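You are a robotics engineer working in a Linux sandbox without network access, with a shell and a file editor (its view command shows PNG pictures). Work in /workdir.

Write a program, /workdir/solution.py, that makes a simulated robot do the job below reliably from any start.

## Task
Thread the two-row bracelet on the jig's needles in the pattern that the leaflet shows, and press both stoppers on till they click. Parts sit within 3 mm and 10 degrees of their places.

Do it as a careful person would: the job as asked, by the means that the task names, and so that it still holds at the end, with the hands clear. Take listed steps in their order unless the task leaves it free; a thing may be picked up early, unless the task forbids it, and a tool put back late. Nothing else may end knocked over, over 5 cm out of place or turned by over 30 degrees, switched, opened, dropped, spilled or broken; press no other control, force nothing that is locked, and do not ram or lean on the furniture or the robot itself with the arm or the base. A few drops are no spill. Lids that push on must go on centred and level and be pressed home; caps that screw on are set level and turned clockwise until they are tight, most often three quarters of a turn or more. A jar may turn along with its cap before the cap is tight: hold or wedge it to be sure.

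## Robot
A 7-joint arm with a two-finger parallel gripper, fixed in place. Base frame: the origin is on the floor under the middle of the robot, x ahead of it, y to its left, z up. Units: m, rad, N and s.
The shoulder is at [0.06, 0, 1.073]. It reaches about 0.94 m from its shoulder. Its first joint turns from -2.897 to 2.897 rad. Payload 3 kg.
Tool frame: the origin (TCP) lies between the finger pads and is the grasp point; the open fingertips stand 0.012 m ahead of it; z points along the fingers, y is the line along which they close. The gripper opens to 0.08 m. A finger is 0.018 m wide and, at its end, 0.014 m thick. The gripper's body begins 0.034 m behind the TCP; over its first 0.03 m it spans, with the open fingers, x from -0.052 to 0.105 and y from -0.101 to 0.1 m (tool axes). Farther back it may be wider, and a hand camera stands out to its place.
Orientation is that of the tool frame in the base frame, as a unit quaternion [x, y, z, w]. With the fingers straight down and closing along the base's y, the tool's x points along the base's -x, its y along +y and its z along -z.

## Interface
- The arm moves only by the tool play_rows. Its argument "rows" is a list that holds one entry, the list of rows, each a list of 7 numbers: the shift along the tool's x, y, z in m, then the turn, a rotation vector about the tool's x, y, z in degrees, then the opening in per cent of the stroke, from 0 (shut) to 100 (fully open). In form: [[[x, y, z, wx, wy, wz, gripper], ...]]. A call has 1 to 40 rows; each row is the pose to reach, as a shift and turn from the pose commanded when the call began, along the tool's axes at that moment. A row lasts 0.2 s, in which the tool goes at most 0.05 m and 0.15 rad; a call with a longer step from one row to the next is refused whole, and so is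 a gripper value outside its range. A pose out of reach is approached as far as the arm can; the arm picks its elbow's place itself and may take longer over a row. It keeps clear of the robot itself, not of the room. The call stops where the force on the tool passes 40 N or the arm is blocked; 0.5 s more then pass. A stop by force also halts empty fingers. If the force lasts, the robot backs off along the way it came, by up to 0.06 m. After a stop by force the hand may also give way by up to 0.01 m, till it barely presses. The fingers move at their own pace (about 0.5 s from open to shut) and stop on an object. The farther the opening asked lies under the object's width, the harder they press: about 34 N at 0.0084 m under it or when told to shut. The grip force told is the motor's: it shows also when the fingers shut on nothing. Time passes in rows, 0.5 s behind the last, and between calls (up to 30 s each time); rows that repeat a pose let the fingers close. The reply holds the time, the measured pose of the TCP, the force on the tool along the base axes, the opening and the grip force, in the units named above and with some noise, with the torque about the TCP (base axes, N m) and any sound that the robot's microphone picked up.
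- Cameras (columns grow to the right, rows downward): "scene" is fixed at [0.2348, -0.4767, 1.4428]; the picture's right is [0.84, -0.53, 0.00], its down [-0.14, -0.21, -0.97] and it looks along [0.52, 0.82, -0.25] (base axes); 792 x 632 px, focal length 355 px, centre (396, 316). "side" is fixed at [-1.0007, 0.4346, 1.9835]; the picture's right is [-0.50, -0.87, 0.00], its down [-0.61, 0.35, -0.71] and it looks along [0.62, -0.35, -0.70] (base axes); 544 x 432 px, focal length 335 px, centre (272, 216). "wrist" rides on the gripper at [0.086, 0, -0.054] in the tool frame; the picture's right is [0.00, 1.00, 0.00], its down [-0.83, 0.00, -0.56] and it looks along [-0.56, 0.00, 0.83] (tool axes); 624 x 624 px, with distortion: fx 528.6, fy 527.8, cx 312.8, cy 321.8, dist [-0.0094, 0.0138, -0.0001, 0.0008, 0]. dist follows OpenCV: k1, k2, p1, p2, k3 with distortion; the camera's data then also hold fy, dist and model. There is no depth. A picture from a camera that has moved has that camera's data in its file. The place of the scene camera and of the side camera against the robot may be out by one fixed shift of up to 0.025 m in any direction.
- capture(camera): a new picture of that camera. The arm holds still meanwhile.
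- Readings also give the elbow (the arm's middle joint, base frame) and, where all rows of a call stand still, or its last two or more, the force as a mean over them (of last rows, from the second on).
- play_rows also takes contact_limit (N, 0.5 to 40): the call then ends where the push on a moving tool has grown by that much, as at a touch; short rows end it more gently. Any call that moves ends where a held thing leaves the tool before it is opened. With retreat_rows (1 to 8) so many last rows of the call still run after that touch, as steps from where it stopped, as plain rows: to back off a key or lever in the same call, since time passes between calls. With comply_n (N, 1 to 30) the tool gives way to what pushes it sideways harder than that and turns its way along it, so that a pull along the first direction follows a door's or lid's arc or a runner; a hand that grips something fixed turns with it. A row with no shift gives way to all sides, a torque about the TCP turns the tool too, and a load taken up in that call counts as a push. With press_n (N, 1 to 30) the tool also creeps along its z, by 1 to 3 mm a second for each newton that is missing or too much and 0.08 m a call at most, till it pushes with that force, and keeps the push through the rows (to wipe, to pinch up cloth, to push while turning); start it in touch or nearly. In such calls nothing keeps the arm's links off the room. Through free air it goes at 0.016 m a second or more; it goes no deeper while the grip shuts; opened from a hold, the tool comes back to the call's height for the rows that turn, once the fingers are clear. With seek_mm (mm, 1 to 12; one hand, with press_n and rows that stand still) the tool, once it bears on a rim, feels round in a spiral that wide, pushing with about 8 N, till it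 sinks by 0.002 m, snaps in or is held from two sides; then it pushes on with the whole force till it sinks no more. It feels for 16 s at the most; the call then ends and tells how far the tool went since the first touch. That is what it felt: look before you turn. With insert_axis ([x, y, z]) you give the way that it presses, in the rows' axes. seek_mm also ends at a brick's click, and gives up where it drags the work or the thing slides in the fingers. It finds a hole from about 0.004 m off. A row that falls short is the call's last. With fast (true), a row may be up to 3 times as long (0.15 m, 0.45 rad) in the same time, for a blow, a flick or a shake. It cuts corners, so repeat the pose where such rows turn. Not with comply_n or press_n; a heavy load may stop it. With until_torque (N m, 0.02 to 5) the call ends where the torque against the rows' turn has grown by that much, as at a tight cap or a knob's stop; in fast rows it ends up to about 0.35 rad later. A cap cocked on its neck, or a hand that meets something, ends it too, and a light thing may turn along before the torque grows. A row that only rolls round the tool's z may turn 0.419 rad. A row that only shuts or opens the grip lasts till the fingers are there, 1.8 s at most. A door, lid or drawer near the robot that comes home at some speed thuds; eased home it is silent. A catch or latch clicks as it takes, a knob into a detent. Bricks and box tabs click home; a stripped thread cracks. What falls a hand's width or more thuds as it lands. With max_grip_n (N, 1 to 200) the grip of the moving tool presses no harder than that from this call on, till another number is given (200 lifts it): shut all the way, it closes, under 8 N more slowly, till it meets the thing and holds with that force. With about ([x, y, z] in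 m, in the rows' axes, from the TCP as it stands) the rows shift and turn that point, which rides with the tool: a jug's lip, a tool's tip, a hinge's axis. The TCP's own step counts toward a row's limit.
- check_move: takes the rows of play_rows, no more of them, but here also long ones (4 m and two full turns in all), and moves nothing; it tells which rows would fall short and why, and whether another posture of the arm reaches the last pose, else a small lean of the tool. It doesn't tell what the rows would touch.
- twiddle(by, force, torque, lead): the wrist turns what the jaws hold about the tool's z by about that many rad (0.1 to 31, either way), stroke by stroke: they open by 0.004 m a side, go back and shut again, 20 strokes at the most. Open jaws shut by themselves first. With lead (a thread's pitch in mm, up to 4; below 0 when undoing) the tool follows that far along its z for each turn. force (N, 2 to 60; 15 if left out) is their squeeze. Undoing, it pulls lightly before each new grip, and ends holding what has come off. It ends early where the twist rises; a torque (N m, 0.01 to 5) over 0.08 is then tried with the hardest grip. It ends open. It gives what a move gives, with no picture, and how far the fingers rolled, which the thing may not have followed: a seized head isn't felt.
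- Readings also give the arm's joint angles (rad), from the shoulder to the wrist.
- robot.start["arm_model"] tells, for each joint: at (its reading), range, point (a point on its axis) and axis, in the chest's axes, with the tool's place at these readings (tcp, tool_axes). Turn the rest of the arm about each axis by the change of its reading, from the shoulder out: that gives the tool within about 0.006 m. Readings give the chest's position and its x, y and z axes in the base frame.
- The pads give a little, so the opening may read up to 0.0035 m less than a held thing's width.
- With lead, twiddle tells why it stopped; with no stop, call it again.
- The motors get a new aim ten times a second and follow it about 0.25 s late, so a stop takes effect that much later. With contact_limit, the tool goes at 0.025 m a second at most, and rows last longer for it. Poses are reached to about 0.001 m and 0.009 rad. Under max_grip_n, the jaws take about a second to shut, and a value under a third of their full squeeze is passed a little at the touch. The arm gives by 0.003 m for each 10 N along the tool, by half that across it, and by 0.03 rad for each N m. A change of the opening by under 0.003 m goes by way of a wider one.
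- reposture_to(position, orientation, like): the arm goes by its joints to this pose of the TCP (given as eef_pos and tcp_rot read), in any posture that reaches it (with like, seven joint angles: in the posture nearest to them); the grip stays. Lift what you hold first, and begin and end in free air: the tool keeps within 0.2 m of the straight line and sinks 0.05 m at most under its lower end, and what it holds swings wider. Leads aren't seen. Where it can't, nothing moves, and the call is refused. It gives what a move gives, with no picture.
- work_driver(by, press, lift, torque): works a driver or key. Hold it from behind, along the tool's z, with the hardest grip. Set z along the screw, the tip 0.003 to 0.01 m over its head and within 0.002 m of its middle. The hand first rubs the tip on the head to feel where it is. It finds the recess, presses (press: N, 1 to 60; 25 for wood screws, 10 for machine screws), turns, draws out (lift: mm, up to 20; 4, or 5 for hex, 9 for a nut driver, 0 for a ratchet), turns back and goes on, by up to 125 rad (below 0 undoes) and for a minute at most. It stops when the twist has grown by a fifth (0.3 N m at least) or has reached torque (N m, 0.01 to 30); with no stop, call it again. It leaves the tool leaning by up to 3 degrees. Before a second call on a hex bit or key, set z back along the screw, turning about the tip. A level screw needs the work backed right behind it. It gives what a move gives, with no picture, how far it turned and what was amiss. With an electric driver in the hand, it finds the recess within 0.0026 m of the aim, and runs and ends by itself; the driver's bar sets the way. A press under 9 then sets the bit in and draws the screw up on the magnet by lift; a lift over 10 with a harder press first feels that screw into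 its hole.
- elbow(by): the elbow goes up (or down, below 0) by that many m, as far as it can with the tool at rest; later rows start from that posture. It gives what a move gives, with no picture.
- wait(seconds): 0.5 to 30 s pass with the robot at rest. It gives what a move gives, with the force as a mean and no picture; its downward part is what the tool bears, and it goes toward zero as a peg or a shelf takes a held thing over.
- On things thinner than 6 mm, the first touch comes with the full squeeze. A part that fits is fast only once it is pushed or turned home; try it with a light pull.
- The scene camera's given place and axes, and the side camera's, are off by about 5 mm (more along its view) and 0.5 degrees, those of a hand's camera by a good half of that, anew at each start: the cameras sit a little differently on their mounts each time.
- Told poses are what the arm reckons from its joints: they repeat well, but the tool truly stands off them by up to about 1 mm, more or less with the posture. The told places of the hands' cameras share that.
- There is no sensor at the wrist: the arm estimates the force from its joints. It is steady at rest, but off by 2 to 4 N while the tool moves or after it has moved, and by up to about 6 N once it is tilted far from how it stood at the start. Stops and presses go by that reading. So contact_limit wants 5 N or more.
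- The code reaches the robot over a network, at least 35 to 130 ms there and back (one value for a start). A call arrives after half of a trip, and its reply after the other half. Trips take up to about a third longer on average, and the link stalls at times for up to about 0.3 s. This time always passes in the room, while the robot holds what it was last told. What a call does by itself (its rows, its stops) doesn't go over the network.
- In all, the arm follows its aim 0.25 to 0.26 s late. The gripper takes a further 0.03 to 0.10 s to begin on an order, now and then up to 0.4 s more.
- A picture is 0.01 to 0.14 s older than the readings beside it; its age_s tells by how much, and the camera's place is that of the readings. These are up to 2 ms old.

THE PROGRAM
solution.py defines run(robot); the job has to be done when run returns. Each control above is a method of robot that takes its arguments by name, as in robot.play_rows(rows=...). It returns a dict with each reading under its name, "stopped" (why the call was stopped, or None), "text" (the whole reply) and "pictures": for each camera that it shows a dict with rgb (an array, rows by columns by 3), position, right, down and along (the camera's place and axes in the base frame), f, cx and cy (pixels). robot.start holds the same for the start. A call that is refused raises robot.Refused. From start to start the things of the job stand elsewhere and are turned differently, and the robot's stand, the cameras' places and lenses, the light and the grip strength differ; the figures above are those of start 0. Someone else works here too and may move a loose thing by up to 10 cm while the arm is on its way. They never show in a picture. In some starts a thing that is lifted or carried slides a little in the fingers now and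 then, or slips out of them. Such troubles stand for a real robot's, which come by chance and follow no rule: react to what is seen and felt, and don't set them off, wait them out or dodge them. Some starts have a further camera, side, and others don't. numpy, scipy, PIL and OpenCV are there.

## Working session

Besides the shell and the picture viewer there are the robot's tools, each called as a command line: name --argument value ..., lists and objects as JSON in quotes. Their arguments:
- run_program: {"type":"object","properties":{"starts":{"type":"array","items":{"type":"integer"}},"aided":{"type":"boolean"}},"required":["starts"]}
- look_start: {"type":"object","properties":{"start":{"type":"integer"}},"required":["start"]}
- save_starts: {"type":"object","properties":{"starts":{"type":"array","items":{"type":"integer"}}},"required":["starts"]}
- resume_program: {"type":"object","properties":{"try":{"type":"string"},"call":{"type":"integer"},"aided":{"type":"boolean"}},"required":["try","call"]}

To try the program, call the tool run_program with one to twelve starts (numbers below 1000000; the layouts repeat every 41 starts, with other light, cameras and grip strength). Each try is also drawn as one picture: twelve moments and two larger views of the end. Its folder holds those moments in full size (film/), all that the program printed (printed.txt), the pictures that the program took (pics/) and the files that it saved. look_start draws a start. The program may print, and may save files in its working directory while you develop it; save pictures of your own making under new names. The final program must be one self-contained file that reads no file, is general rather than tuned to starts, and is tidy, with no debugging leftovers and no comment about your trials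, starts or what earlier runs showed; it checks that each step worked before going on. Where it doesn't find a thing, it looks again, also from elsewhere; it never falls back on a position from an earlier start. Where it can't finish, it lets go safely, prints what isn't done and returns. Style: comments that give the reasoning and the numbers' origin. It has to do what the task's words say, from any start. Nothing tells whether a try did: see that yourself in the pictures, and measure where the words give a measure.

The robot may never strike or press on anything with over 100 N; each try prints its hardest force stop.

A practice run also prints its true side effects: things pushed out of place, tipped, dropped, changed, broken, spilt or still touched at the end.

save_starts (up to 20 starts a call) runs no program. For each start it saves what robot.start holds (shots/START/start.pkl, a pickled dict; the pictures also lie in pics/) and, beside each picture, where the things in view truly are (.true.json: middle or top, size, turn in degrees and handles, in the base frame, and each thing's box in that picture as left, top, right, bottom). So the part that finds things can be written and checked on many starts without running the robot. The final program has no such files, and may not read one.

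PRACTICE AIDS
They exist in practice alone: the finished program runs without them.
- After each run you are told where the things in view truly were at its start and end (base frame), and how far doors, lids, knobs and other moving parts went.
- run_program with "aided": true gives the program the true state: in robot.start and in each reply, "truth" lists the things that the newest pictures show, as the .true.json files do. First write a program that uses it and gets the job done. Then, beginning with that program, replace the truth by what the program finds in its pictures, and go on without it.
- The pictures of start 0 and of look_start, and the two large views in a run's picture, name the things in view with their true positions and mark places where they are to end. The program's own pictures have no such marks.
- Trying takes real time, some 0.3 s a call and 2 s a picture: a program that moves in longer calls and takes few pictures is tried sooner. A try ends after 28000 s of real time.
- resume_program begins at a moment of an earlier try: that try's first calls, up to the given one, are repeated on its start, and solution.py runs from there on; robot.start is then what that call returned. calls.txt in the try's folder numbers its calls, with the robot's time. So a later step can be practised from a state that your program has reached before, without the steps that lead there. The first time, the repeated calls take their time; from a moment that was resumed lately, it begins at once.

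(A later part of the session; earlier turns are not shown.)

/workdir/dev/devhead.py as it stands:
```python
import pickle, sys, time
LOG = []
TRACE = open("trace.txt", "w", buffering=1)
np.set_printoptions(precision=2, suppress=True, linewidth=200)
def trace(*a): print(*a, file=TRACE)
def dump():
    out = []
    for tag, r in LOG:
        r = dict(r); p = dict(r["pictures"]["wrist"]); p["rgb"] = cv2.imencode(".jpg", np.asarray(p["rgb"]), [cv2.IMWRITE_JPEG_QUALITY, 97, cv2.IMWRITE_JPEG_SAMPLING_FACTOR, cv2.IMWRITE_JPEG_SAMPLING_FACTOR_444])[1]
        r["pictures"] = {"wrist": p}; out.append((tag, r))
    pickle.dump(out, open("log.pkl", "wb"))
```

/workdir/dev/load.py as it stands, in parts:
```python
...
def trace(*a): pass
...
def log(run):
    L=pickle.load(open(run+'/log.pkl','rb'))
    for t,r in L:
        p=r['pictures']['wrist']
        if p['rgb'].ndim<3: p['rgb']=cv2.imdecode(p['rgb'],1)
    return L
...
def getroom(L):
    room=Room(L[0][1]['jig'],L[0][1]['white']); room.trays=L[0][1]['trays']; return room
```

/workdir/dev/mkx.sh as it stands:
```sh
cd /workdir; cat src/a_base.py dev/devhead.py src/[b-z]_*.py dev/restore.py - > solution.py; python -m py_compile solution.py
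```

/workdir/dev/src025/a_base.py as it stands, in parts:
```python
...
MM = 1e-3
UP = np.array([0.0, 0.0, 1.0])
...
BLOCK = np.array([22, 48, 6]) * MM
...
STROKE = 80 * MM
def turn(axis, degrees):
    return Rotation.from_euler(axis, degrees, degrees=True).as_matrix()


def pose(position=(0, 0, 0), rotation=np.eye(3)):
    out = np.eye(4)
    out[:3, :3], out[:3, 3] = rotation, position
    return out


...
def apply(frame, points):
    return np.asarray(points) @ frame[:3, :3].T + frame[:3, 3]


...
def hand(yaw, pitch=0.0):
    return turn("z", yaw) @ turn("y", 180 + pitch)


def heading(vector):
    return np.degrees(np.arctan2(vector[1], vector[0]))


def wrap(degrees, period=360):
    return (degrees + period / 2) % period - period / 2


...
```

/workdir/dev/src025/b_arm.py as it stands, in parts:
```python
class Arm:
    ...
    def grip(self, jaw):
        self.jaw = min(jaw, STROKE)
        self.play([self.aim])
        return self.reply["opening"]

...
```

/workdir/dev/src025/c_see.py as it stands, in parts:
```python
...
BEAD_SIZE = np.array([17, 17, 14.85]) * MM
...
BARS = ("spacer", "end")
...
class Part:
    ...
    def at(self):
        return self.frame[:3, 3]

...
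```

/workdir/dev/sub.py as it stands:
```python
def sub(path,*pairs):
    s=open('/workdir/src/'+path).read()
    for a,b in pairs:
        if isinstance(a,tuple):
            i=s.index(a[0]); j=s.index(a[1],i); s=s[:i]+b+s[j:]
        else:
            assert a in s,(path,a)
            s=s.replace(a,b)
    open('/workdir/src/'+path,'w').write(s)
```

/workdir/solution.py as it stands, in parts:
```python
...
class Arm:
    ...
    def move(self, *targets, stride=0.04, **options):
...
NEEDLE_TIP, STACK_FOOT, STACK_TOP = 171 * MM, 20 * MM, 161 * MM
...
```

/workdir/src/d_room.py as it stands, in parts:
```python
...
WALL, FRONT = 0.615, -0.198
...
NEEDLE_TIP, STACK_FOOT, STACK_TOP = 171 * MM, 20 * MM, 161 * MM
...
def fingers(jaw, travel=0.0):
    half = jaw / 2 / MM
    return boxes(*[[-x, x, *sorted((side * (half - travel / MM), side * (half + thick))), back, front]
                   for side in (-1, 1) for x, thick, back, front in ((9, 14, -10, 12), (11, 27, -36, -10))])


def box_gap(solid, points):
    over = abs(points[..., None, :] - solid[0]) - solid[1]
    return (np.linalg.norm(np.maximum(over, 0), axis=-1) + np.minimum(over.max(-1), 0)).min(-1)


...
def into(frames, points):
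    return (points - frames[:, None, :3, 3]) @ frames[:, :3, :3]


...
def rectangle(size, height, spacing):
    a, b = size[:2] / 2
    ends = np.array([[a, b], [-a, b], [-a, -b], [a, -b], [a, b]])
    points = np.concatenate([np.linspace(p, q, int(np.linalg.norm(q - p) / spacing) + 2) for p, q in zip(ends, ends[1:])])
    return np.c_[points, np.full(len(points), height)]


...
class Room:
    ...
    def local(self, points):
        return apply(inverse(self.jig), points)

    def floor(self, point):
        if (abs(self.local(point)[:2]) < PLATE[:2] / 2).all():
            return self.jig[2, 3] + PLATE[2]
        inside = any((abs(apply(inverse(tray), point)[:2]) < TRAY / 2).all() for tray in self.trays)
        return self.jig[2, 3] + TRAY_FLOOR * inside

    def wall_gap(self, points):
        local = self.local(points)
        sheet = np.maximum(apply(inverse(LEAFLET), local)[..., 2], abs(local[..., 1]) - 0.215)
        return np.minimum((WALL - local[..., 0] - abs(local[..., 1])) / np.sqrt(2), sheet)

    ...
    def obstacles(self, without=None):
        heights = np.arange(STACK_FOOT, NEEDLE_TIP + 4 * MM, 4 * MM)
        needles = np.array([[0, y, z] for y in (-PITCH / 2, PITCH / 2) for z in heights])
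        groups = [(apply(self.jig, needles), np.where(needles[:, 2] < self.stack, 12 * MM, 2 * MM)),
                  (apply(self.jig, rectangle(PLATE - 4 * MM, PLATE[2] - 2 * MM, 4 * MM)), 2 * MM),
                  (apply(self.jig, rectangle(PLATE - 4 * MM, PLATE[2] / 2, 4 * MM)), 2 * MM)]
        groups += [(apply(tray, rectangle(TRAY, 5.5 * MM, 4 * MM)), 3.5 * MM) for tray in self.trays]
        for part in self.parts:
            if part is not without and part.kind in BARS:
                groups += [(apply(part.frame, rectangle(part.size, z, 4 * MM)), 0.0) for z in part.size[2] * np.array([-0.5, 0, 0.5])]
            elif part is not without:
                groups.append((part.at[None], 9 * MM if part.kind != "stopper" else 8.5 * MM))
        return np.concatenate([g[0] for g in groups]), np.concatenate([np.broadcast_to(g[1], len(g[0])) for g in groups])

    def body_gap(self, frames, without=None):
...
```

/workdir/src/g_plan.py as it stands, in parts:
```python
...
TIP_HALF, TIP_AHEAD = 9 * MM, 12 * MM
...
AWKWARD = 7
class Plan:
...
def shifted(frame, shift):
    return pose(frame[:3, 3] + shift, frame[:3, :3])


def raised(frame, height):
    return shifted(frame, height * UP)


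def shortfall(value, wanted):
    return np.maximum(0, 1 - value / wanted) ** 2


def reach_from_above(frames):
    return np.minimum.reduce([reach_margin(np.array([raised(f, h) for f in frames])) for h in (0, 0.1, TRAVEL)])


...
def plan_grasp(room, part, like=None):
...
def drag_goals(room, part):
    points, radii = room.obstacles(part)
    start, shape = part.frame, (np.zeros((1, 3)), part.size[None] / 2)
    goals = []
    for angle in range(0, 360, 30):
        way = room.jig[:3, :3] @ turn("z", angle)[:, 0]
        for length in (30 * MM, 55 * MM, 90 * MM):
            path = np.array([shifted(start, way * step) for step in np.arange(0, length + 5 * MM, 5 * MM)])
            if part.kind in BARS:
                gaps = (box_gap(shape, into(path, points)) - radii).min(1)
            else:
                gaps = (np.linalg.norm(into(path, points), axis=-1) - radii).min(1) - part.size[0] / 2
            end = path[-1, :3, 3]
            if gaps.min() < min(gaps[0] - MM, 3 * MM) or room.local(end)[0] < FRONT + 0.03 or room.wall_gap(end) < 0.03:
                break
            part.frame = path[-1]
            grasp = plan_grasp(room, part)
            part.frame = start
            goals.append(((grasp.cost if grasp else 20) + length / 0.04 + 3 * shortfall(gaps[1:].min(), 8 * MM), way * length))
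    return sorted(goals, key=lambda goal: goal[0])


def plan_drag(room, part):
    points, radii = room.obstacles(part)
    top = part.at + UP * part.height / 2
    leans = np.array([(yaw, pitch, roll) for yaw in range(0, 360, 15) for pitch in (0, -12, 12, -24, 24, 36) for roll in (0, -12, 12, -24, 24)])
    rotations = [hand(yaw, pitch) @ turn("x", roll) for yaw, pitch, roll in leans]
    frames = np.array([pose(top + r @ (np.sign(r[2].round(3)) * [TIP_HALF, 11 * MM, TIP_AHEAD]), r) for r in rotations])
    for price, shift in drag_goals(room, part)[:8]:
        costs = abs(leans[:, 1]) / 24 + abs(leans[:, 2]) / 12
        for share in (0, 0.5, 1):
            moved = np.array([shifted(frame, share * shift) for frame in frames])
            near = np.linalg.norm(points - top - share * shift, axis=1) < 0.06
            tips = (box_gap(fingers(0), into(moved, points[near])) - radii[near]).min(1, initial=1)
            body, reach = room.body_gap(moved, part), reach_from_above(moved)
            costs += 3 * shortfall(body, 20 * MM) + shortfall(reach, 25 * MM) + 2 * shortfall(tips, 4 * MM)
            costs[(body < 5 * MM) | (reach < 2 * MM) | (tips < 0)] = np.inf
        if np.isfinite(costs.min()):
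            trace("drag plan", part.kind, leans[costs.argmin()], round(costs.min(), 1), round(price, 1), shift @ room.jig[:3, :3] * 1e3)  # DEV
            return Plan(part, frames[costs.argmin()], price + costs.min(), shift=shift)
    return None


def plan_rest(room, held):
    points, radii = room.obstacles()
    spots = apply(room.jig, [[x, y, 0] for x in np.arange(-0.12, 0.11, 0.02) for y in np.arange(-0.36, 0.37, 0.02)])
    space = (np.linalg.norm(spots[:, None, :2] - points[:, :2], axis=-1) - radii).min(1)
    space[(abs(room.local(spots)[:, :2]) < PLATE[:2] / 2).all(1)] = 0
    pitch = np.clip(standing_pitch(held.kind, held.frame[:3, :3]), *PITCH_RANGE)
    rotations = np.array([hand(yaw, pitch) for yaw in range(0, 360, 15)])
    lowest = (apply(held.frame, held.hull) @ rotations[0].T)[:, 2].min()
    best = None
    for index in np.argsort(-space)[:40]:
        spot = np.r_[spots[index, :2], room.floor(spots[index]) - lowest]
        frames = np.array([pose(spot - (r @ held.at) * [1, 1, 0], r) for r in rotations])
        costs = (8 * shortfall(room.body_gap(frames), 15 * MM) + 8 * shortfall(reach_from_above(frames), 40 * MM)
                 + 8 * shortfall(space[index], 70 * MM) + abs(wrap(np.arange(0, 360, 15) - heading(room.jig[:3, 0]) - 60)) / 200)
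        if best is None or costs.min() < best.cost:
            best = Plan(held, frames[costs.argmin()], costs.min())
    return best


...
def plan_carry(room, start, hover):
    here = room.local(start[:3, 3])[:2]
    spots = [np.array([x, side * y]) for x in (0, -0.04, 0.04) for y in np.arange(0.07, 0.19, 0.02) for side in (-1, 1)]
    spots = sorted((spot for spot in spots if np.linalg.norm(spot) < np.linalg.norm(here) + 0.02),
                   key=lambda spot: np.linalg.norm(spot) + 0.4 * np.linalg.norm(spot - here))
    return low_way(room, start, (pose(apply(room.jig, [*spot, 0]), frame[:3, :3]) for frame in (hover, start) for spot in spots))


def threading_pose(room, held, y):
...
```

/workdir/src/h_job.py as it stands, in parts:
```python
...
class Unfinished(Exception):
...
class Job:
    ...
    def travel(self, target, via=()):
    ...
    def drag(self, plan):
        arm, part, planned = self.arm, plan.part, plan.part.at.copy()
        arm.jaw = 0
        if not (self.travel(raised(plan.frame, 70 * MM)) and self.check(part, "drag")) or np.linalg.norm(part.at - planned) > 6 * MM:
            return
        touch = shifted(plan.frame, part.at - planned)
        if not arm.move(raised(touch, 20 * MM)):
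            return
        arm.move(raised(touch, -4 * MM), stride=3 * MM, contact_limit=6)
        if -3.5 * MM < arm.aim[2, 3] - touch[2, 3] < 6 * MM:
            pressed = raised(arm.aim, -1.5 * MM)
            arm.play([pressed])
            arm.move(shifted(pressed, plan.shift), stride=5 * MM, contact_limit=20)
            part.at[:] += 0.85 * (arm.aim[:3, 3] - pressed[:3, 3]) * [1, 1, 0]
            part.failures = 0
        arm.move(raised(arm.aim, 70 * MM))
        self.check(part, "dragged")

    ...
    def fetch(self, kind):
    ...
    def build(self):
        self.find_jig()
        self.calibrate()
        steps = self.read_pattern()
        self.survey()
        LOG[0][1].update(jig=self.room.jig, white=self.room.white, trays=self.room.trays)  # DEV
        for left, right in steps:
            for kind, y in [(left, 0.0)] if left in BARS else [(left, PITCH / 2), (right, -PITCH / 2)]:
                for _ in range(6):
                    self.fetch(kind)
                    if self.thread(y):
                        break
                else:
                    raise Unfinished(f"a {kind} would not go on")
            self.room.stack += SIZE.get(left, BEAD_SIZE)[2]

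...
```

View /workdir/dev/a.png

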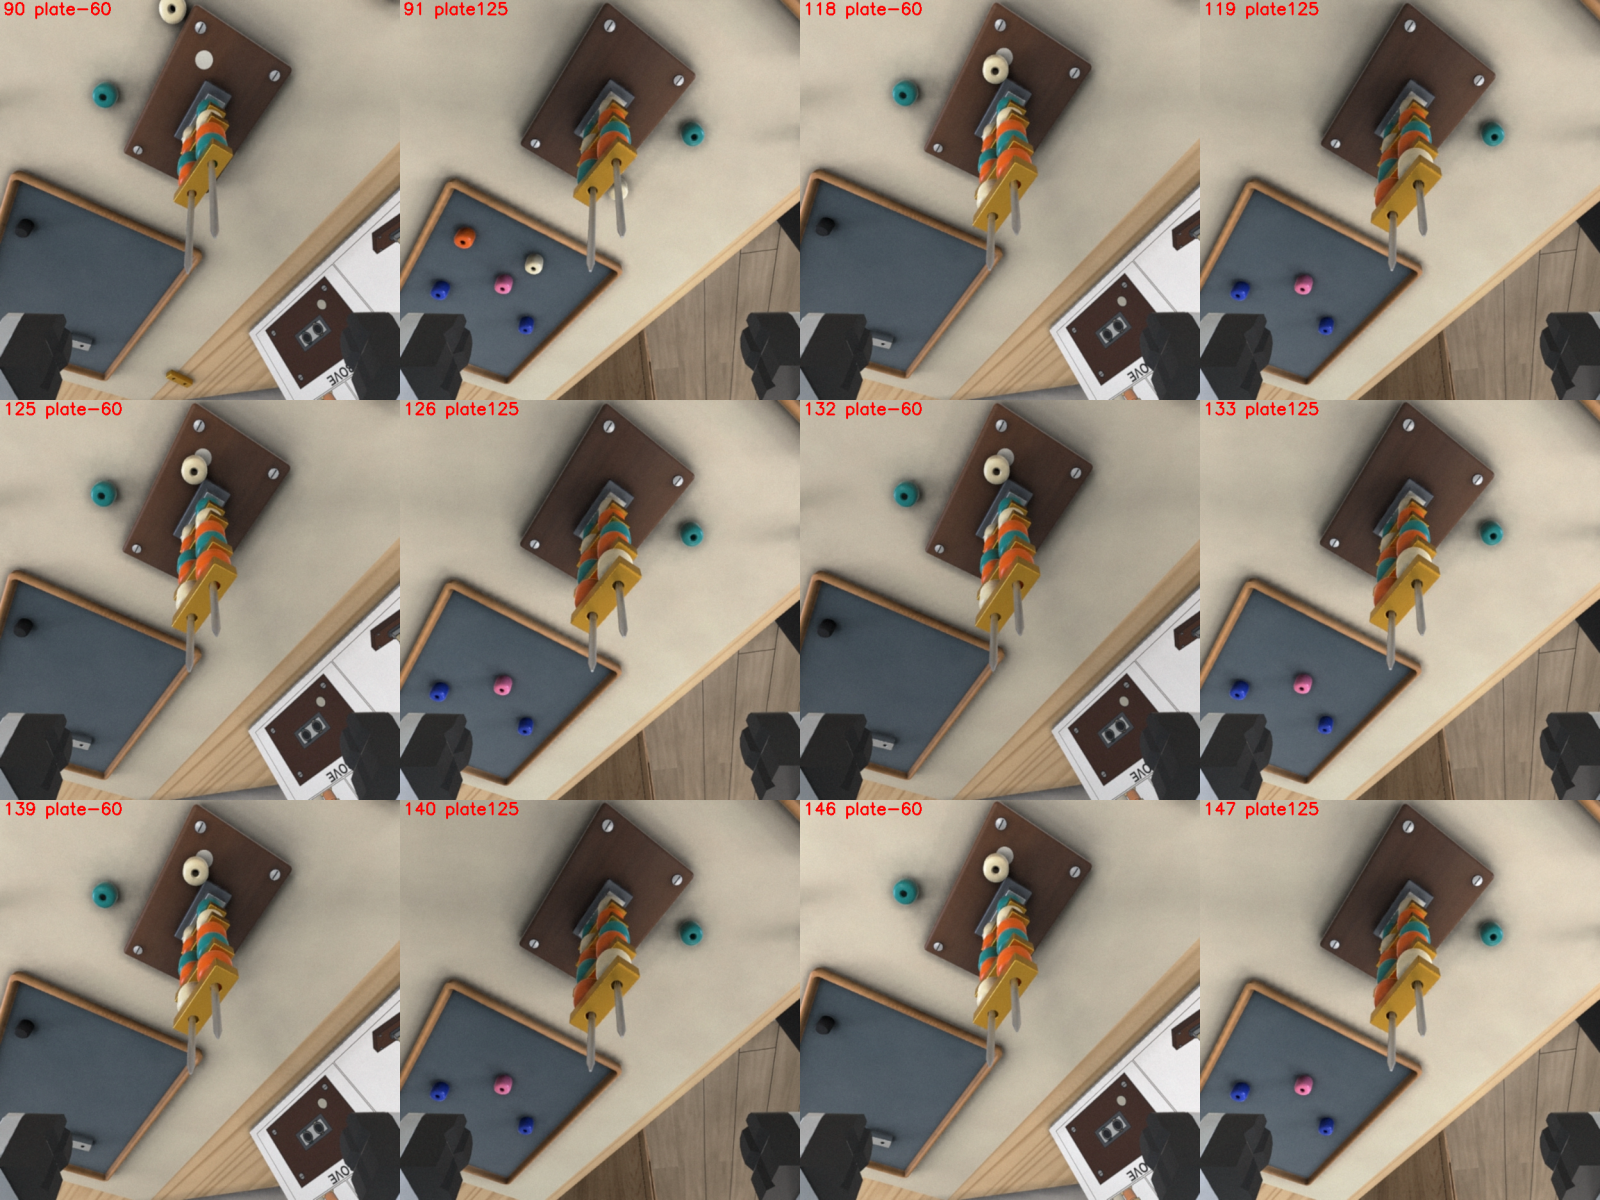

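```bash
cd /workdir && python - <<'E'
exec(open('dev/sub.py').read())
sub('g_plan.py',
(("def plan_drag(room, part):","def plan_rest("),'''def plan_drag(room, part):
    points, radii = room.obstacles(part)
    top = part.at + UP * part.height / 2
    tips = [(0, roll) for roll in (0, -12, 12, -24, 24)] + [(STROKE, roll) for roll in (-8, 8)]
    ways = np.array([(yaw, pitch, *tip) for yaw in range(0, 360, 15) for pitch in (0, -12, 12, -24, 24, 36) for tip in tips])
    rotations = [hand(yaw, pitch) @ turn("x", roll) for yaw, pitch, _, roll in ways]
    frames = np.array([pose(top + r @ (np.sign(r[2].round(3)) * [TIP_HALF, jaw / 2 + 11 * MM, TIP_AHEAD]), r)
                       for r, jaw in zip(rotations, ways[:, 2])])
    for price, shift in drag_goals(room, part)[:8]:
        costs = abs(ways[:, 1]) / 24 + abs(ways[:, 3]) / 12 + 1.5 * ways[:, 2] / STROKE
        for share in (0, 0.5, 1):
            for jaw in (0, STROKE):
                alive = np.flatnonzero(np.isfinite(costs) & (ways[:, 2] == jaw))
                if not len(alive):
                    continue
                moved = np.array([shifted(frame, share * shift) for frame in frames[alive]])
                near = np.linalg.norm(points - top - share * shift, axis=1) < 0.06 + jaw
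                gap = (box_gap(fingers(jaw), into(moved, points[near])) - radii[near]).min(1, initial=1)
                body, reach = room.body_gap(moved, part), reach_from_above(moved)
                costs[alive] += 3 * shortfall(body, 20 * MM) + shortfall(reach, 25 * MM) + 2 * shortfall(gap, 4 * MM)
                costs[alive[(body < 5 * MM) | (reach < 2 * MM) | (gap < 0)]] = np.inf
        if np.isfinite(costs.min()):
            trace("drag plan", part.kind, ways[costs.argmin()], round(costs.min(), 1), round(price, 1), shift @ room.jig[:3, :3] * 1e3)  # DEV
            return Plan(part, frames[costs.argmin()], price + costs.min(), ways[costs.argmin(), 2], shift=shift)
    return None


'''))
sub('h_job.py',("        arm.jaw = 0\n        if not (self.travel(raised(plan.frame, 70 * MM))","        arm.jaw = plan.jaw\n        if not (self.travel(raised(plan.frame, 70 * MM))"))
E
cat > dev/cover.py <<'E'
exec(open('dev/load.py').read())
from multiprocessing import Pool
L=pickle.load(open(sys.argv[1]+'/log.pkl','rb')); kind=sys.argv[2]; yaw=float(sys.argv[3])
def cell(a):
    x,y=a; room=getroom(L); room.stack=0.15
    p=Part(kind,np.eye(4)); at=apply(room.jig,[x*MM,y*MM,0]); at[2]=room.floor(at)+p.size[2]/2
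    p.frame=pose(at,room.jig[:3,:3]@turn('z',yaw)); room.parts=[p]
    h=room.local(apply(p.frame,p.hull))
    if h[:,0].min()<0.011 and h[:,0].max()>-0.011 and h[:,1].min()<0.024 and h[:,1].max()>-0.024 and (kind in BARS or np.hypot(max(abs(x)-11,0),max(abs(y)-24,0))<6): return '  # '
    g=plan_grasp(room,p)
    if g and g.cost<AWKWARD: return f'{g.cost:3.0f} '
    d=plan_drag(room,p)
    if d: return f'{"D" if d.jaw==0 else "O"}{min(d.cost,99):2.0f}'+('g' if g else ' ')
    return f'{g.cost:3.0f}!' if g else '  . '
xs=np.arange(36,-37,-8); ys=np.arange(56,-57,-8)
with Pool(8) as pool: out=pool.map(cell,[(x,y) for x in xs for y in ys])
print('     '+''.join(f'{y:4d}' for y in ys))
for i,x in enumerate(xs): print(f'{x:4d} '+''.join(out[i*len(ys):(i+1)*len(ys)]))
E
nproc; time OMP_NUM_THREADS=1 python dev/cover.py runs/027_start7 cream 0
```

```text
2
       56  48  40  32  24  16   8   0  -8 -16 -24 -32 -40 -48 -56
  36   5   5   6 O 9gO10 O10 O10 O11 O10 O10 O10 D 9g  7   6   3 
  28   5 O26gO26gO27   . O15 O28   . O28 O16   . O27 O26gO26g  5 
  20   6 O26gO27 O28   .   .   .   .   .   .   . O28 O27 O26g  6 
  12   6 O16gO27   .   #   #   #   #   #   #   #   . O27 O17g  6 
   4   7 O14 O27   .   #   #   #   #   #   #   #   . O27 O14   7 
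  -4   7 O14 O27   .   #   #   #   #   #   #   #   . O27 O14   7 
 -12   6 O16gO27   .   #   #   #   #   #   #   #   . O27 O17g  7 
 -20   6 O26gO27 O28   .   .   .   .   .   .   . O28 O27 O26g  6 
 -28   5 O26gO26gO27   . O15   .   . O29 O17   . O27 O26gO26g  5 
 -36   4   5   6 O 9gO 9 O 9 O 9 O 9 O 9 O 9 O 9 O 8g  7   6   3 
real	2m42.092s
user	4m30.025s
sys	0m27.617s
```

```bash
cd /workdir && python - <<'E'
exec(open('dev/sub.py').read())
sub('g_plan.py',("for length in (30 * MM, 55 * MM, 90 * MM):","for length in np.array([15, 30, 55, 90]) * MM:"),
("np.arange(0, length + 5 * MM, 5 * MM)","np.arange(0, length + MM, 5 * MM)"),
("+ length / 0.04 +","+ max(length, 30 * MM) / 0.04 + 1.5 * (length < 30 * MM) +"))
E
cat > dev/c2.py <<'E'
exec(open('dev/load.py').read())
L=pickle.load(open('runs/027_start7/log.pkl','rb'))
for x,y in ((-20,0),(-20,16),(-20,26),(0,32),(-28,24),(20,0)):
    room=getroom(L); room.stack=0.15
    p=Part('cream',np.eye(4)); at=apply(room.jig,[x*MM,y*MM,0]); at[2]=room.floor(at)+p.size[2]/2
    p.frame=pose(at,room.jig[:3,:3]); room.parts=[p]
    print((x,y),[(round(c,1),(s@room.jig[:3,:3]*1e3).round()[:2].tolist()) for c,s in drag_goals(room,p)[:3]])
    d=plan_drag(room,p); print('   ',d and (round(d.cost,1),d.jaw,(d.shift@room.jig[:3,:3]*1e3).round()))
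    points,radii=room.obstacles(p); top=p.at+UP*p.height/2
    for pitch in (24,36,45):
        best=[]
        for yaw in range(0,360,15):
          for roll in (-8,8):
            r=hand(yaw,pitch)@turn('x',roll); f=pose(top+r@(np.sign(r[2].round(3))*[TIP_HALF,0.051,TIP_AHEAD]),r)[None]
            best.append((round(min(room.body_gap(f,p)[0]-0.005,(box_gap(fingers(STROKE),into(f,points))-radii).min())*1e3,1),round(room.body_gap(f,p)[0]*1e3,1),round(reach_from_above(f)[0]*1e3),round(wrap(yaw-heading(room.jig[:3,0]))),roll))
        print('      ',pitch,[tuple(map(float,b)) for b in sorted(best)[::-1][:2]])
E
python dev/c2.py
```

```text
(-20, 0) [(np.float64(23.5), [-8.0, -13.0]), (np.float64(23.5), [-8.0, 13.0])]
    None
       24 [(-9.9, -4.9, 27.0, -180.0, -8.0), (-9.9, -4.9, -10.0, -180.0, 8.0)]
       36 [(-4.3, 2.9, 77.0, 165.0, -8.0), (-4.3, 2.9, 9.0, -165.0, 8.0)]
       45 [(-2.2, 5.0, 93.0, 165.0, -8.0), (-2.2, 5.0, 29.0, -165.0, 8.0)]
(-20, 16) [(np.float64(13.9), [0.0, 30.0]), (np.float64(23.1), [-8.0, 13.0]), (np.float64(23.7), [0.0, 15.0])]
    None
       24 [(-7.6, -2.4, 37.0, 165.0, 8.0), (-7.8, -2.6, 67.0, 150.0, 8.0)]
       36 [(-2.4, 2.6, 126.0, 120.0, -8.0), (-4.2, 4.0, 117.0, 135.0, -8.0)]
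       45 [(-0.4, 11.2, 137.0, 120.0, -8.0), (-1.2, 6.7, 142.0, 105.0, -8.0)]
(-20, 26) [(np.float64(15.9), [-8.0, 13.0]), (np.float64(21.7), [26.0, 15.0]), (np.float64(22.2), [0.0, 15.0])]
    (np.float64(21.6), np.float64(0.08), array([-8., 13.,  0.]))
       24 [(-2.8, 2.4, 92.0, 135.0, 8.0), (-3.2, 1.8, 69.0, 150.0, 8.0)]
       36 [(1.5, 7.9, 135.0, 105.0, -8.0), (0.6, 5.6, -16.0, -180.0, 8.0)]
       45 [(3.8, 11.4, 149.0, 90.0, -8.0), (2.8, 13.8, -20.0, -180.0, 8.0)]
(0, 32) [(np.float64(9.9), [26.0, 15.0]), (np.float64(9.9), [-26.0, 15.0]), (np.float64(22.4), [30.0, -0.0])]
    None
       24 [(-6.5, -1.3, 134.0, 90.0, 8.0), (-6.5, -1.3, 134.0, 90.0, -8.0)]
       36 [(-2.2, 2.8, 144.0, 45.0, -8.0), (-2.2, 2.8, 114.0, 135.0, 8.0)]
       45 [(0.9, 11.4, 133.0, 135.0, 8.0), (0.9, 11.4, 131.0, 45.0, -8.0)]
(-28, 24) [(np.float64(15.8), [0.0, 15.0]), (np.float64(21.0), [26.0, 15.0]), (np.float64(21.8), [-0.0, -30.0])]
    (np.float64(19.7), np.float64(0.08), array([ 0., 15.,  0.]))
       24 [(2.0, 7.0, 40.0, 165.0, 8.0), (-1.2, 3.8, 70.0, 150.0, 8.0)]
       36 [(6.2, 13.2, 127.0, 120.0, -8.0), (5.2, 13.8, -20.0, -180.0, 8.0)]
       45 [(9.0, 15.9, 144.0, 105.0, -8.0), (7.4, 20.1, 139.0, 120.0, -8.0)]
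(20, 0) [(np.float64(23.5), [8.0, 13.0]), (np.float64(23.5), [8.0, -13.0])]
    None
       24 [(-9.9, -4.9, 118.0, 0.0, 8.0), (-9.9, -4.9, 116.0, 0.0, -8.0)]
       36 [(-4.3, 2.9, 97.0, 15.0, 8.0), (-4.3, 2.9, 93.0, -15.0, -8.0)]
       45 [(-2.2, 5.0, 66.0, 15.0, 8.0), (-2.2, 5.0, 61.0, -15.0, -8.0)]
```

```bash
cd /workdir && python - <<'E'
exec(open('dev/sub.py').read())
sub('d_room.py',
("""        groups = [(apply(self.jig, needles), np.where(needles[:, 2] < self.stack, 12 * MM, 2 * MM)),
""","""        bar_ends = np.array([[x, y, z] for x in (-4 * MM, 4 * MM) for y in (-17 * MM, 17 * MM) for z in heights[heights < self.stack]])
        groups = [(apply(self.jig, needles), np.where(needles[:, 2] < self.stack + BEAD_SIZE[2], 9 * MM, 2 * MM)),
                  (apply(self.jig, bar_ends.reshape(-1, 3)), 3.5 * MM),
                  (apply(self.jig, rectangle(BLOCK - 4 * MM, STACK_FOOT - 2 * MM, 4 * MM)), 2 * MM),
"""))
sub('g_plan.py',
("""    points, radii = room.obstacles(part)
    start, shape""","""    points, radii = room.obstacles(part)
    in_the_way = points[:, 2] + radii > room.floor(part.at) + MM
    points, radii = points[in_the_way], radii[in_the_way]
    start, shape"""),
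("""            if gaps.min() < min(gaps[0] - MM, 3 * MM) or room.local(end)[0] < FRONT + 0.03 or room.wall_gap(end) < 0.03:
                break
""","""            if gaps.min() < min(gaps[0] - MM, 3 * MM) or room.local(end)[0] < FRONT + 0.03 or room.wall_gap(end) < 0.03:
                break
            if room.floor(end + 3 * MM * way) != room.floor(start[:3, 3]):
                break
"""),
("(0, -12, 12, -24, 24, 36) for tip","(0, -12, 12, -24, 24, 36, 45) for tip"))
E
sed -i 's/xs=np.arange(36,-37,-8); ys=np.arange(56,-57,-8)/xs=np.arange(36,-37,-8); ys=np.arange(56,-1,-8)/; s/Pool(8)/Pool(2)/' dev/cover.py; OMP_NUM_THREADS=1 python dev/cover.py runs/027_start7 cream 0
```

```text
       56  48  40  32  24  16   8   0
  36   4   4   5 D10gO 9gO 9 O12 O 9 
  28   4 O11gD10gO11 O 9 O12 O17 O12 
  20   5 O11gO11 O13 O10 O12 O15 O20 
  12   6 O10gO11 O18   #   #   #   # 
   4   6 O10 O 9 O14   #   #   #   # 
  -4   6 O10 O 9 O14   #   #   #   # 
 -12   6 O10gO11 O18   #   #   #   # 
 -20   5 O11gO11 O13 O10 O12 O15 O21 
 -28   4 O11gD 9gO11 O 9 O12 O17 O12 
 -36   4   4   5 D10gO 8gD 9 O12 O 9 
```

```bash
cd /workdir && cat > dev/drops3.py <<'E'
_enter = Job.enter
DICE, DROPS = None, []
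def enter(job, y):
    global DICE
    arm = job.arm
    if DICE is None:
        DICE = np.random.default_rng(int(abs(job.room.jig[0, 3]) * 1e6) + SEED)
    if DICE.random() < CHANCE.get(job.held.kind, CHANCE["bead"]) and len(DROPS) < MOST:
        hover = raised(threading_pose(job.room, job.held, 0), 0.012)
        spot = DICE.choice([-1, 1], 2) * np.array([(21, DICE.uniform(0, 30)), (DICE.uniform(0, 25), 35 + 14 * (job.held.kind in BARS))][DICE.integers(2)])
        job.travel(shifted(hover, job.room.jig[:3, :2] @ spot * MM), plan_carry(job.room, arm.aim, hover))
        arm.grip(arm.reply["opening"] + 0.01)
        arm.grip(0)
        DROPS.append((job.held.kind, spot.round().tolist()))
        trace("RELEASED test", job.held.kind, np.r_[spot, 0])
        return False
    return _enter(job, y)
Job.enter = enter
_withdraw = Job.withdraw
def withdraw(job):
    print(DROPS)
    _withdraw(job)
Job.withdraw = withdraw
E
sh dev/mkx.sh <<E
SEED=3; MOST=5; CHANCE={"bead":0.2,"stopper":0.5,"spacer":0.25,"end":0.25}
$(cat dev/drops3.py)
E
```

```text
(no output)
```

run_program --starts '[7,4,10,20]' --aided true

```text
start 7: the program ran to its end; ended at 1118 s after 771 calls; force stops 0; side effects: none; picture: runs/028_start7/film.png
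truly, at the start (base frame, m): end bar middle [0.18, -0.642, 0.749], turned 140.0 degrees; teal barrel bead middle [0.677, -0.064, 0.747], turned 149.0 degrees; cream barrel bead middle [0.462, -0.11, 0.747], turned 95.0 degrees; spacer bar middle [0.344, -0.473, 0.744], turned 146.0 degrees; cream barrel bead middle [0.623, -0.123, 0.751], turned 17.0 degrees; orange barrel bead middle [0.786, -0.172, 0.747], turned 67.0 degrees; orange barrel bead middle [0.434, -0.273, 0.747], turned 86.0 degrees; teal barrel bead middle [0.358, -0.318, 0.747], turned -26.0 degrees; orange barrel bead middle [0.589, -0.002, 0.747], turned 0.0 degrees; spacer bar middle [0.274, -0.37, 0.744], turned 171.0 degrees; orange barrel bead middle [0.688, -0.322, 0.747], turned 16.0 degrees; cream barrel bead middle [0.3, -0.305, 0.747], turned 22.0 degrees; spacer bar middle [0.153, -0.429, 0.744], turned 70.0 degrees; cream barrel bead middle [0.405, -0.334, 0.747], turned 134.0 degrees; teal barrel bead middle [0.506, -0.091, 0.747], turned 144.0 degrees; end bar middle [0.339, -0.7, 0.745], turned -2.0 degrees
truly, at the end (base frame, m): end bar middle [0.406, -0.406, 0.896], turned -136.0 degrees; teal barrel bead middle [0.413, -0.399, 0.777], turned 149.0 degrees; cream barrel bead middle [0.413, -0.399, 0.8], turned 94.0 degrees; spacer bar middle [0.406, -0.405, 0.872], turned -136.0 degrees; cream barrel bead middle [0.399, -0.413, 0.777], turned 39.0 degrees; orange barrel bead middle [0.398, -0.413, 0.838], turned 112.0 degrees; spacer bar middle [0.405, -0.406, 0.849], turned 45.0 degrees; orange barrel bead middle [0.414, -0.399, 0.823], turned 86.0 degrees; teal barrel bead middle [0.413, -0.398, 0.838], turned 44.0 degrees; teal barrel bead middle [0.399, -0.413, 0.883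], turned -145.0 degrees; orange barrel bead middle [0.399, -0.413, 0.8], turned 8.0 degrees; spacer bar middle [0.405, -0.406, 0.811], turned -135.0 degrees; orange barrel bead middle [0.413, -0.398, 0.861], turned -40.0 degrees; cream barrel bead middle [0.399, -0.413, 0.861], turned 154.0 degrees; spacer bar middle [0.406, -0.406, 0.789], turned 45.0 degrees; cream barrel bead middle [0.413, -0.399, 0.883], turned 161.0 degrees
[('cream', [-21.0, 28.0]), ('orange', [21.0, -29.0]), ('cream', [-3.0, -35.0]), ('cream', [-21.0, 5.0]), ('end', [-0.0, -49.0])]
The bracelet is threaded and both stoppers have clicked.

start 4: the program ran to its end; ended at 1312 s after 857 calls; force stops 0; side effects: none; picture: runs/028_start4/film.png
truly, at the start (base frame, m): end bar middle [0.396, 0.324, 0.745], turned 85.0 degrees; teal barrel bead middle [0.175, 0.408, 0.747], turned 4.0 degrees; cream barrel bead middle [0.342, 0.475, 0.747], turned -30.0 degrees; spacer bar middle [0.519, 0.263, 0.748], turned 64.0 degrees; cream barrel bead middle [0.074, 0.523, 0.747], turned 78.0 degrees; orange barrel bead middle [0.281, 0.742, 0.747], turned -69.0 degrees; spacer bar middle [0.699, 0.314, 0.744], turned 98.0 degrees; orange barrel bead middle [0.009, 0.605, 0.747], turned -45.0 degrees; teal barrel bead middle [0.114, 0.722, 0.747], turned -41.0 degrees; teal barrel bead middle [0.331, 0.315, 0.747], turned 133.0 degrees; orange barrel bead middle [0.356, 0.61, 0.747], turned -10.0 degrees; spacer bar middle [0.629, 0.339, 0.744], turned -141.0 degrees; orange barrel bead middle [0.208, 0.588, 0.751], turned 139.0 degrees; cream barrel bead middle [0.028, 0.654, 0.747], turned 144.0 degrees; spacer bar middle [0.291, 0.373, 0.744], turned -139.0 degrees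; cream barrel bead middle [0.224, 0.39, 0.747], turned -106.0 degrees
truly, at the end (base frame, m): end bar middle [0.396, 0.324, 0.745], turned 85.0 degrees; teal barrel bead middle [0.399, 0.414, 0.777], turned 4.0 degrees; cream barrel bead middle [0.342, 0.475, 0.747], turned -30.0 degrees; spacer bar middle [0.406, 0.405, 0.789], turned -45.0 degrees; cream barrel bead middle [0.413, 0.399, 0.777], turned 78.0 degrees; orange barrel bead middle [0.399, 0.413, 0.823], turned -38.0 degrees; spacer bar middle [0.428, 0.414, 0.758], turned 135.0 degrees; orange barrel bead middle [0.413, 0.398, 0.838], turned -44.0 degrees; teal barrel bead middle [0.412, 0.398, 0.823], turned -35.0 degrees; teal barrel bead middle [0.364, 0.437, 0.761], turned 163.0 degrees; orange barrel bead middle [0.429, 0.417, 0.769], turned 51.0 degrees; spacer bar middle [0.406, 0.406, 0.812], turned -45.0 degrees; orange barrel bead middle [0.413, 0.398, 0.8], turned 139.0 degrees; cream barrel bead middle [0.399, 0.412, 0.8], turned 144.0 degrees; spacer bar middle [0.406, 0.406, 0.85], turned -44.0 degrees; cream barrel bead middle [0.224, 0.39, 0.747], turned -106.0 degrees
[('spacer', [21.0, -5.0]), ('spacer', [-21.0, 3.0]), ('spacer', [-21.0, 17.0]), ('teal', [-15.0, 35.0]), ('orange', [21.0, -8.0])]
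Not done: no orange could be picked up

start 10: the program ran to its end; ended at 1027 s after 669 calls; force stops 1, the hardest at 40 N; side effects: none; picture: runs/028_start10/film.png
truly, at the start (base frame, m): end bar middle [0.577, -0.27, 0.749], turned 107.0 degrees; teal barrel bead middle [0.459, 0.055, 0.747], turned -150.0 degrees; cream barrel bead middle [0.457, 0.359, 0.751], turned -108.0 degrees; spacer bar middle [0.56, -0.213, 0.748], turned -28.0 degrees; cream barrel bead middle [0.583, 0.333, 0.751], turned -39.0 degrees; orange barrel bead middle [0.403, 0.415, 0.747], turned -104.0 degrees; spacer bar middle [0.518, -0.081, 0.744], turned -113.0 degrees; orange barrel bead middle [0.496, 0.176, 0.751], turned 42.0 degrees; teal barrel bead middle [0.507, 0.11, 0.747], turned -147.0 degrees; teal barrel bead middle [0.632, 0.449, 0.747], turned 114.0 degrees; orange barrel bead middle [0.557, 0.124, 0.747], turned 41.0 degrees; spacer bar middle [0.453, -0.051, 0.744], turned 39.0 degrees; orange barrel bead middle [0.638, 0.262, 0.747], turned -180.0 degrees; cream barrel bead middle [0.432, 0.46, 0.747], turned 87.0 degrees; spacer bar middle [0.386, 0.056, 0.744], turned -27.0 degrees; cream barrel bead middle [0.406, 0.155, 0.747], turned 154.0 degrees
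truly, at the end (base frame, m): end bar middle [0.538, 0.036, 0.765], turned 90.0 degrees; teal barrel bead middle [0.538, 0.025, 0.823], turned -55.0 degrees; cream barrel bead middle [0.457, 0.359, 0.751], turned -108.0 degrees; spacer bar middle [0.538, 0.035, 0.85], turned -90.0 degrees; cream barrel bead middle [0.583, 0.333, 0.751], turned -39.0 degrees; orange barrel bead middle [0.538, 0.026, 0.838], turned -102.0 degrees; orange barrel bead middle [0.538, 0.025, 0.8], turned 42.0 degrees; teal barrel bead middle [0.538, 0.046, 0.838], turned -100.0 degrees; teal barrel bead middle [0.538, 0.046, 0.777], turned 159.0 degrees; spacer bar middle [0.538, 0.035, 0.812], turned 90.0 degrees; orange barrel bead middle [0.553, 0.081, 0.762], turned -102.0 degrees; cream barrel bead middle [0.538, 0.025, 0.777], turned 88.0 degrees; spacer bar middle [0.551, 0.083, 0.774], turned -90.0 degrees; cream barrel bead middle [0.539, 0.046, 0.8], turned 174.0 degrees; teal barrel bead middle [0.459, 0.06, 0.747], turned 19.0 degrees; end bar middle [0.698, -0.307, 0.745], turned -94.0 degrees
[('teal', [-25.0, 35.0]), ('orange', [-21.0, 35.0]), ('spacer', [-25.0, -49.0]), ('spacer', [12.0, 49.0])]
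Not done: no orange could be picked up

start 20: the program ran to its end; ended at 922 s after 648 calls; force stops 1, the hardest at 40 N; side effects: none; picture: runs/028_start20/film.png
truly, at the start (base frame, m): end bar middle [0.484, -0.093, 0.749], turned -114.0 degrees; teal barrel bead middle [0.281, 0.363, 0.747], turned -123.0 degrees; cream barrel bead middle [0.313, 0.285, 0.747], turned -24.0 degrees; spacer bar middle [0.389, -0.226, 0.744], turned -144.0 degrees; cream barrel bead middle [0.408, 0.518, 0.751], turned 156.0 degrees; orange barrel bead middle [0.294, 0.502, 0.747], turned -116.0 degrees; spacer bar middle [0.285, -0.03, 0.744], turned -72.0 degrees; orange barrel bead middle [0.576, 0.588, 0.747], turned 36.0 degrees; teal barrel bead middle [0.551, 0.629, 0.747], turned -143.0 degrees; teal barrel bead middle [0.336, 0.656, 0.747], turned 147.0 degrees; orange barrel bead middle [0.419, 0.653, 0.747], turned -101.0 degrees; spacer bar middle [0.365, -0.1, 0.748], turned -26.0 degrees; orange barrel bead middle [0.586, 0.523, 0.747], turned -59.0 degrees; cream barrel bead middle [0.345, 0.533, 0.751], turned -20.0 degrees; spacer bar middle [0.594, -0.036, 0.744], turned 158.0 degrees; cream barrel bead middle [0.281, 0.587, 0.747], turned -158.0 degrees
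truly, at the end (base frame, m): end bar middle [0.433, 0.212, 0.896], turned 91.0 degrees; teal barrel bead middle [0.433, 0.203, 0.823], turned -122.0 degrees; cream barrel bead middle [0.432, 0.222, 0.883], turned 11.0 degrees; spacer bar middle [0.433, 0.212, 0.789], turned -90.0 degrees; cream barrel bead middle [0.433, 0.202, 0.777], turned 156.0 degrees; spacer bar middle [0.432, 0.212, 0.849], turned -93.0 degrees; orange barrel bead middle [0.432, 0.223, 0.861], turned 82.0 degrees; teal barrel bead middle [0.432, 0.202, 0.883], turned -127.0 degrees; teal barrel bead middle [0.433, 0.222, 0.777], turned 147.0 degrees; spacer bar middle [0.433, 0.212, 0.872], turned -90.0 degrees; orange barrel bead middle [0.433, 0.223, 0.823], turned -34.0 degrees; cream barrel bead middle [0.433, 0.203, 0.861], turned 60.0 degrees; spacer bar middle [0.433, 0.213, 0.811], turned 90.0 degrees; cream barrel bead middle [0.432, 0.222, 0.8], turned -158.0 degrees; teal barrel bead middle [0.432, 0.221, 0.838], turned -111.0 degrees; end bar middle [0.432, 0.212, 0.765], turned -90.0 degrees
[('spacer', [-21.0, 10.0]), ('cream', [-8.0, -35.0]), ('cream', [21.0, 6.0])]
The bracelet is threaded and both stoppers have clicked.
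```

```bash
cd /workdir && for s in 10 20; do grep -B7 -A2 "passed its limit" runs/028_start$s/trace.txt | cut -c1-150; echo; done; for s in 7 20 4; do echo == $s; grep -E "^(drag plan|SHIFT|seen|RELEASED test|  look .*_dragged)" runs/028_start$s/trace.txt | awk '/^drag plan/{p=$0} /^SHIFT/{s=$0; q=p} /_dragged/{d=1; next} /^seen/&&d{print substr(s,7), "|", substr(q,11,60), "=>", substr($0,6,36); d=0}' | tr -s ' ' | cut -c1-190 | head -12; done
```

```text
  look 144 spacer_look
seen True [-23.93 -50.34  18.  ] 0.9 0.91 True
plan yaw=-20 pitch=-24 skew=-20 w=12 aside=6.8 lift=0 slack=6.0 gap=2.1 body=7 reach=92 cost=10.1
  play 2 [514.5 -13.9 792.5] [-0.6  0.4  1. ] [0.4, 1.2, -1.0] 0.0313 825.6   None
  play 7 [514.5 -13.9 770.5] [-0.3  0.2  0.5] [1.7, 0.7, -0.1] 0.0313 827.6   None
  look 145 spacer_down
down [-0.    0.23 -0.  ] 0.87
  play 1 [514.9 -13.1 770. ] [ 0.1  0.1 -0.9] [-0.5, -0.4, 3.4] 0.0115 829.6   stopped in row 1: the force on the tool passed its limit at 40 N (the r
  look 146 spacer_shut
shut [ 4.67  0.39 12.09] moved [3.08 0.31 0.  ] 0.9 0.0

SHIFT spacer [-32.34  31.82  18.  ] [ 0. 15.  0.]
  play 13 [413.1 291.5 853. ] [-0.7  0.   0.4] [1.1, 3.5, 0.8] 0.08 613.3   None
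  look 108 spacer_drag
seen True [-32.25  32.12  18.  ] 0.84 0.97 True
  play 2 [413.2 291.8 803. ] [-0.2  0.9 -0.3] [3.1, 2.0, 1.2] 0.08 615.8   None
  play 9 [413.2 291.8 779. ] [ 1.4  0.5 -4. ] [2.0, 2.0, 3.9] 0.08 618.2   stopped in row 9: the force on the tool changed by as much as was asked; th
  play 1 [412.6 290.9 781.6] [ 0.5 -0.3 -1.3] [2.4, 2.5, 6.5] 0.08 619.0   None
  play 4 [412.6 305.9 781.6] [ 0.4  2.4 -0.9] [1.6, 0.7, 2.6] 0.08 620.5   stopped in row 4: the force on the tool passed its limit at 40 N (the readi
  play 2 [412.1 303.5 852.3] [ 0.6  0.3 -0.6] [2.3, 1.1, 1.6] 0.08 621.5   None
  look 109 spacer_dragged

== 7
orange [ 20.42 -27.83 21.43] [ 15. -25.98 0. ] | orange [255. 45. 0.08 -8. ] 4.0 4.0 [ 15. -25.98 => True [ 34.18 -51.87 21.43] 0.92 0.9
cream [-21.95 28.76 21.43] [-15. 25.98 0. ] | cream [105. 36. 0.08 8. ] 3.8 4.2 [-15. 25.98 => True [-37.46 53.42 21.43] 0.79 0.9
cream [ -3.49 -34.16 21.43] [-25.98 -15. 0. ] | cream [180. 45. 0.08 -8. ] 4.4 7.6 [-25.98 -15. => True [-28.82 -47.28 21.43] 0.97 0.9
cream [-20.27 8.7 21.43] [-15. 25.98 0. ] | cream [90. 45. 0.08 -8. ] 5.6 8.5 [-15. 25.98 0. => True [-33.88 33.48 21.43] 0.97 0.9
end [ -2.28 -47.87 19. ] [-30. 0. 0.] | end [240. 36. 0.08 8. ] 4.0 9.0 [-30. 0. 0.] => False [-27.99 -48.09 19. ] 0.86 0.
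end [-14.96 -48.55 19. ] [-12.99 -7.5 0. ] | end [225. 24. 0.08 8. ] 3.3 9.1 [-12.99 -7.5 0 => True [-24.54 -55.32 19. ] 0.69 0.9
== 20
spacer [-19.91 10.36 18. ] [-15. 25.98 0. ] | spacer [135. 45. 0.08 -8. ] 5.6 9.2 [-15. 25.98 => True [-32.34 31.82 18. ] 0.95 0.9
spacer [-32.34 31.82 18. ] [ 0. 15. 0.] | spacer [165. 24. 0.08 8. ] 3.4 9.5 [ 0. 15. 0.] => True [-31.74 43.56 18. ] 0.87 0.9
cream [ -8.83 -35.37 21.43] [-25.98 -15. 0. ] | cream [225. 45. 0.08 -8. ] 4.0 5.3 [-25.98 -15. => True [-34.59 -50.32 21.43] 0.89 0.9
cream [21.88 7.77 21.43] [15. 25.98 0. ] | cream [45. 45. 0.08 8. ] 5.3 7.4 [15. 25.98 0. ] => True [36.3 32.89 21.43] 0.95 0.97 T
== 4
spacer [-17.47 27.35 18. ] [-15. 25.98 0. ] | spacer [ 0. 45. 0.08 -8. ] 4.8 8.7 [ 15. -25.98 0. => True [-26.39 42.75 23.56] 0.69 -0.
spacer [-23.94 0.96 18. ] [ 0. 55. 0.] | spacer [225. 45. 0.08 8. ] 5.6 9.1 [ 0. 55. 0.] => False [-23.81 47.04 18. ] 0.95 0.
spacer [-20.77 37.54 18. ] [-15. 0. 0.] | spacer [150. 36. 0.08 -8. ] 3.7 11.1 [-15. 0. 0 => True [-30.33 38.4 18. ] 0.89 0.7
orange [21.51 -9.24 21.43] [ 15. -25.98 0. ] | orange [ 0. 45. 0.08 -8. ] 4.8 8.2 [ 15. -25.98 0. => True [21.26 -9.15 21.43] 0.79 0.73 T
orange [21.26 -9.15 21.43] [ 15. -25.98 0. ] | orange [ 0. 45. 0.08 -8. ] 4.8 8.4 [ 15. -25.98 0. => True [21.5 -9.14 21.43] 0.81 0.79 T
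orange [21.5 -9.14 21.43] [ 15. -25.98 0. ] | orange [ 0. 45. 0.08 -8. ] 4.8 8.2 [ 15. -25.98 0. => True [21.88 -9.19 21.43] 0.82 0.81 T
orange [21.88 -9.19 21.43] [ 15. -25.98 0. ] | orange [ 0. 45. 0.08 -8. ] 4.7 8.0 [ 15. -25.98 0. => True [21.9 -9.42 21.43] 0.79 0.8 Tr
orange [21.9 -9.42 21.43] [ 15. -25.98 0. ] | orange [ 0. 45. 0.08 -8. ] 4.6 7.9 [ 15. -25.98 0. => True [22.12 -9.56 21.43] 0.8 0.82 Tr
orange [22.12 -9.56 21.43] [ 15. -25.98 0. ] | orange [ 0. 45. 0.08 -8. ] 4.6 7.8 [ 15. -25.98 0. => True [22.33 -9.63 21.43] 0.81 0.78 T
orange [22.33 -9.63 21.43] [ 15. -25.98 0. ] | orange [ 0. 45. 0.08 -8. ] 4.5 7.6 [ 15. -25.98 0. => True [22.53 -9.68 21.43] 0.78 0.88 T
orange [22.53 -9.68 21.43] [ 15. -25.98 0. ] | orange [ 0. 45. 0.08 -8. ] 4.5 7.5 [ 15. -25.98 0. => True [22.31 -9.8 21.43] 0.79 0.8 Tr
orange [22.31 -9.8 21.43] [ 15. -25.98 0. ] | orange [ 0. 45. 0.08 -8. ] 4.5 7.6 [ 15. -25.98 0. => True [ 22.69 -10.08 21.43] 0.8 0.84
```

```bash
cd /workdir && python - <<'E'
exec(open('dev/sub.py').read())
sub('h_job.py',
("""                    if self.thread(y):
                        break
""","""                    if self.thread(y):
                        break
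                    self.survey()
"""))
E
python - <<'E'
import json
d=json.load(open('/workdir/shots/0/pics/000_scene.true.json')); print(d.keys()); print(d['things'][0]); print([t['name'] for t in d['things']])
E
sh dev/mkx.sh <<'E'
_press, _thread = Job.press, Job.thread
def press(job, start, reach):
    if job.held is None: _press(job, start, reach)
    else: job.arm.move(raised(start, 0.001))
Job.press = press
Job.read_pattern = lambda job: [("stopper", "stopper"), ("teal", "cream")]
_survey = Job.survey
def survey(job):
    _survey(job)
    job.room.stack = STACK_TOP
def thread(job, y):
    if job.held.kind == "teal": raise Unfinished("test")
    return _thread(job, y)
Job.thread, Job.survey = thread, survey
E
cp solution.py dev/x_press_only.py
sh dev/mkx.sh <<'E'
_press, _build = Job.press, Job.build
def press(job, start, reach):
    if job.held is None: _press(job, start, reach)
Job.press = press
def build(job):
    _build(job)
    job.fetch("blue")
    raise Unfinished("test")
Job.build = build
E
```

```text
dict_keys(['time_s', 'things'])
{'name': 'end bar', 'centre': [0.589, 0.428, 0.749], 'size': [0.039, 0.014, 0.01], 'yaw': 36.0, 'tilt': 0, 'foot_top_z': [0.744, 0.754], 'box': [339, 448, 349, 459]}
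['end bar', 'teal barrel bead', 'cream barrel bead', 'spacer bar', 'cream barrel bead', 'orange barrel bead', 'spacer bar', 'orange barrel bead', 'teal barrel bead', 'orange barrel bead', 'spacer bar', 'orange barrel bead', 'spacer bar', 'teal barrel bead', 'end bar', 'bead stopper']
```

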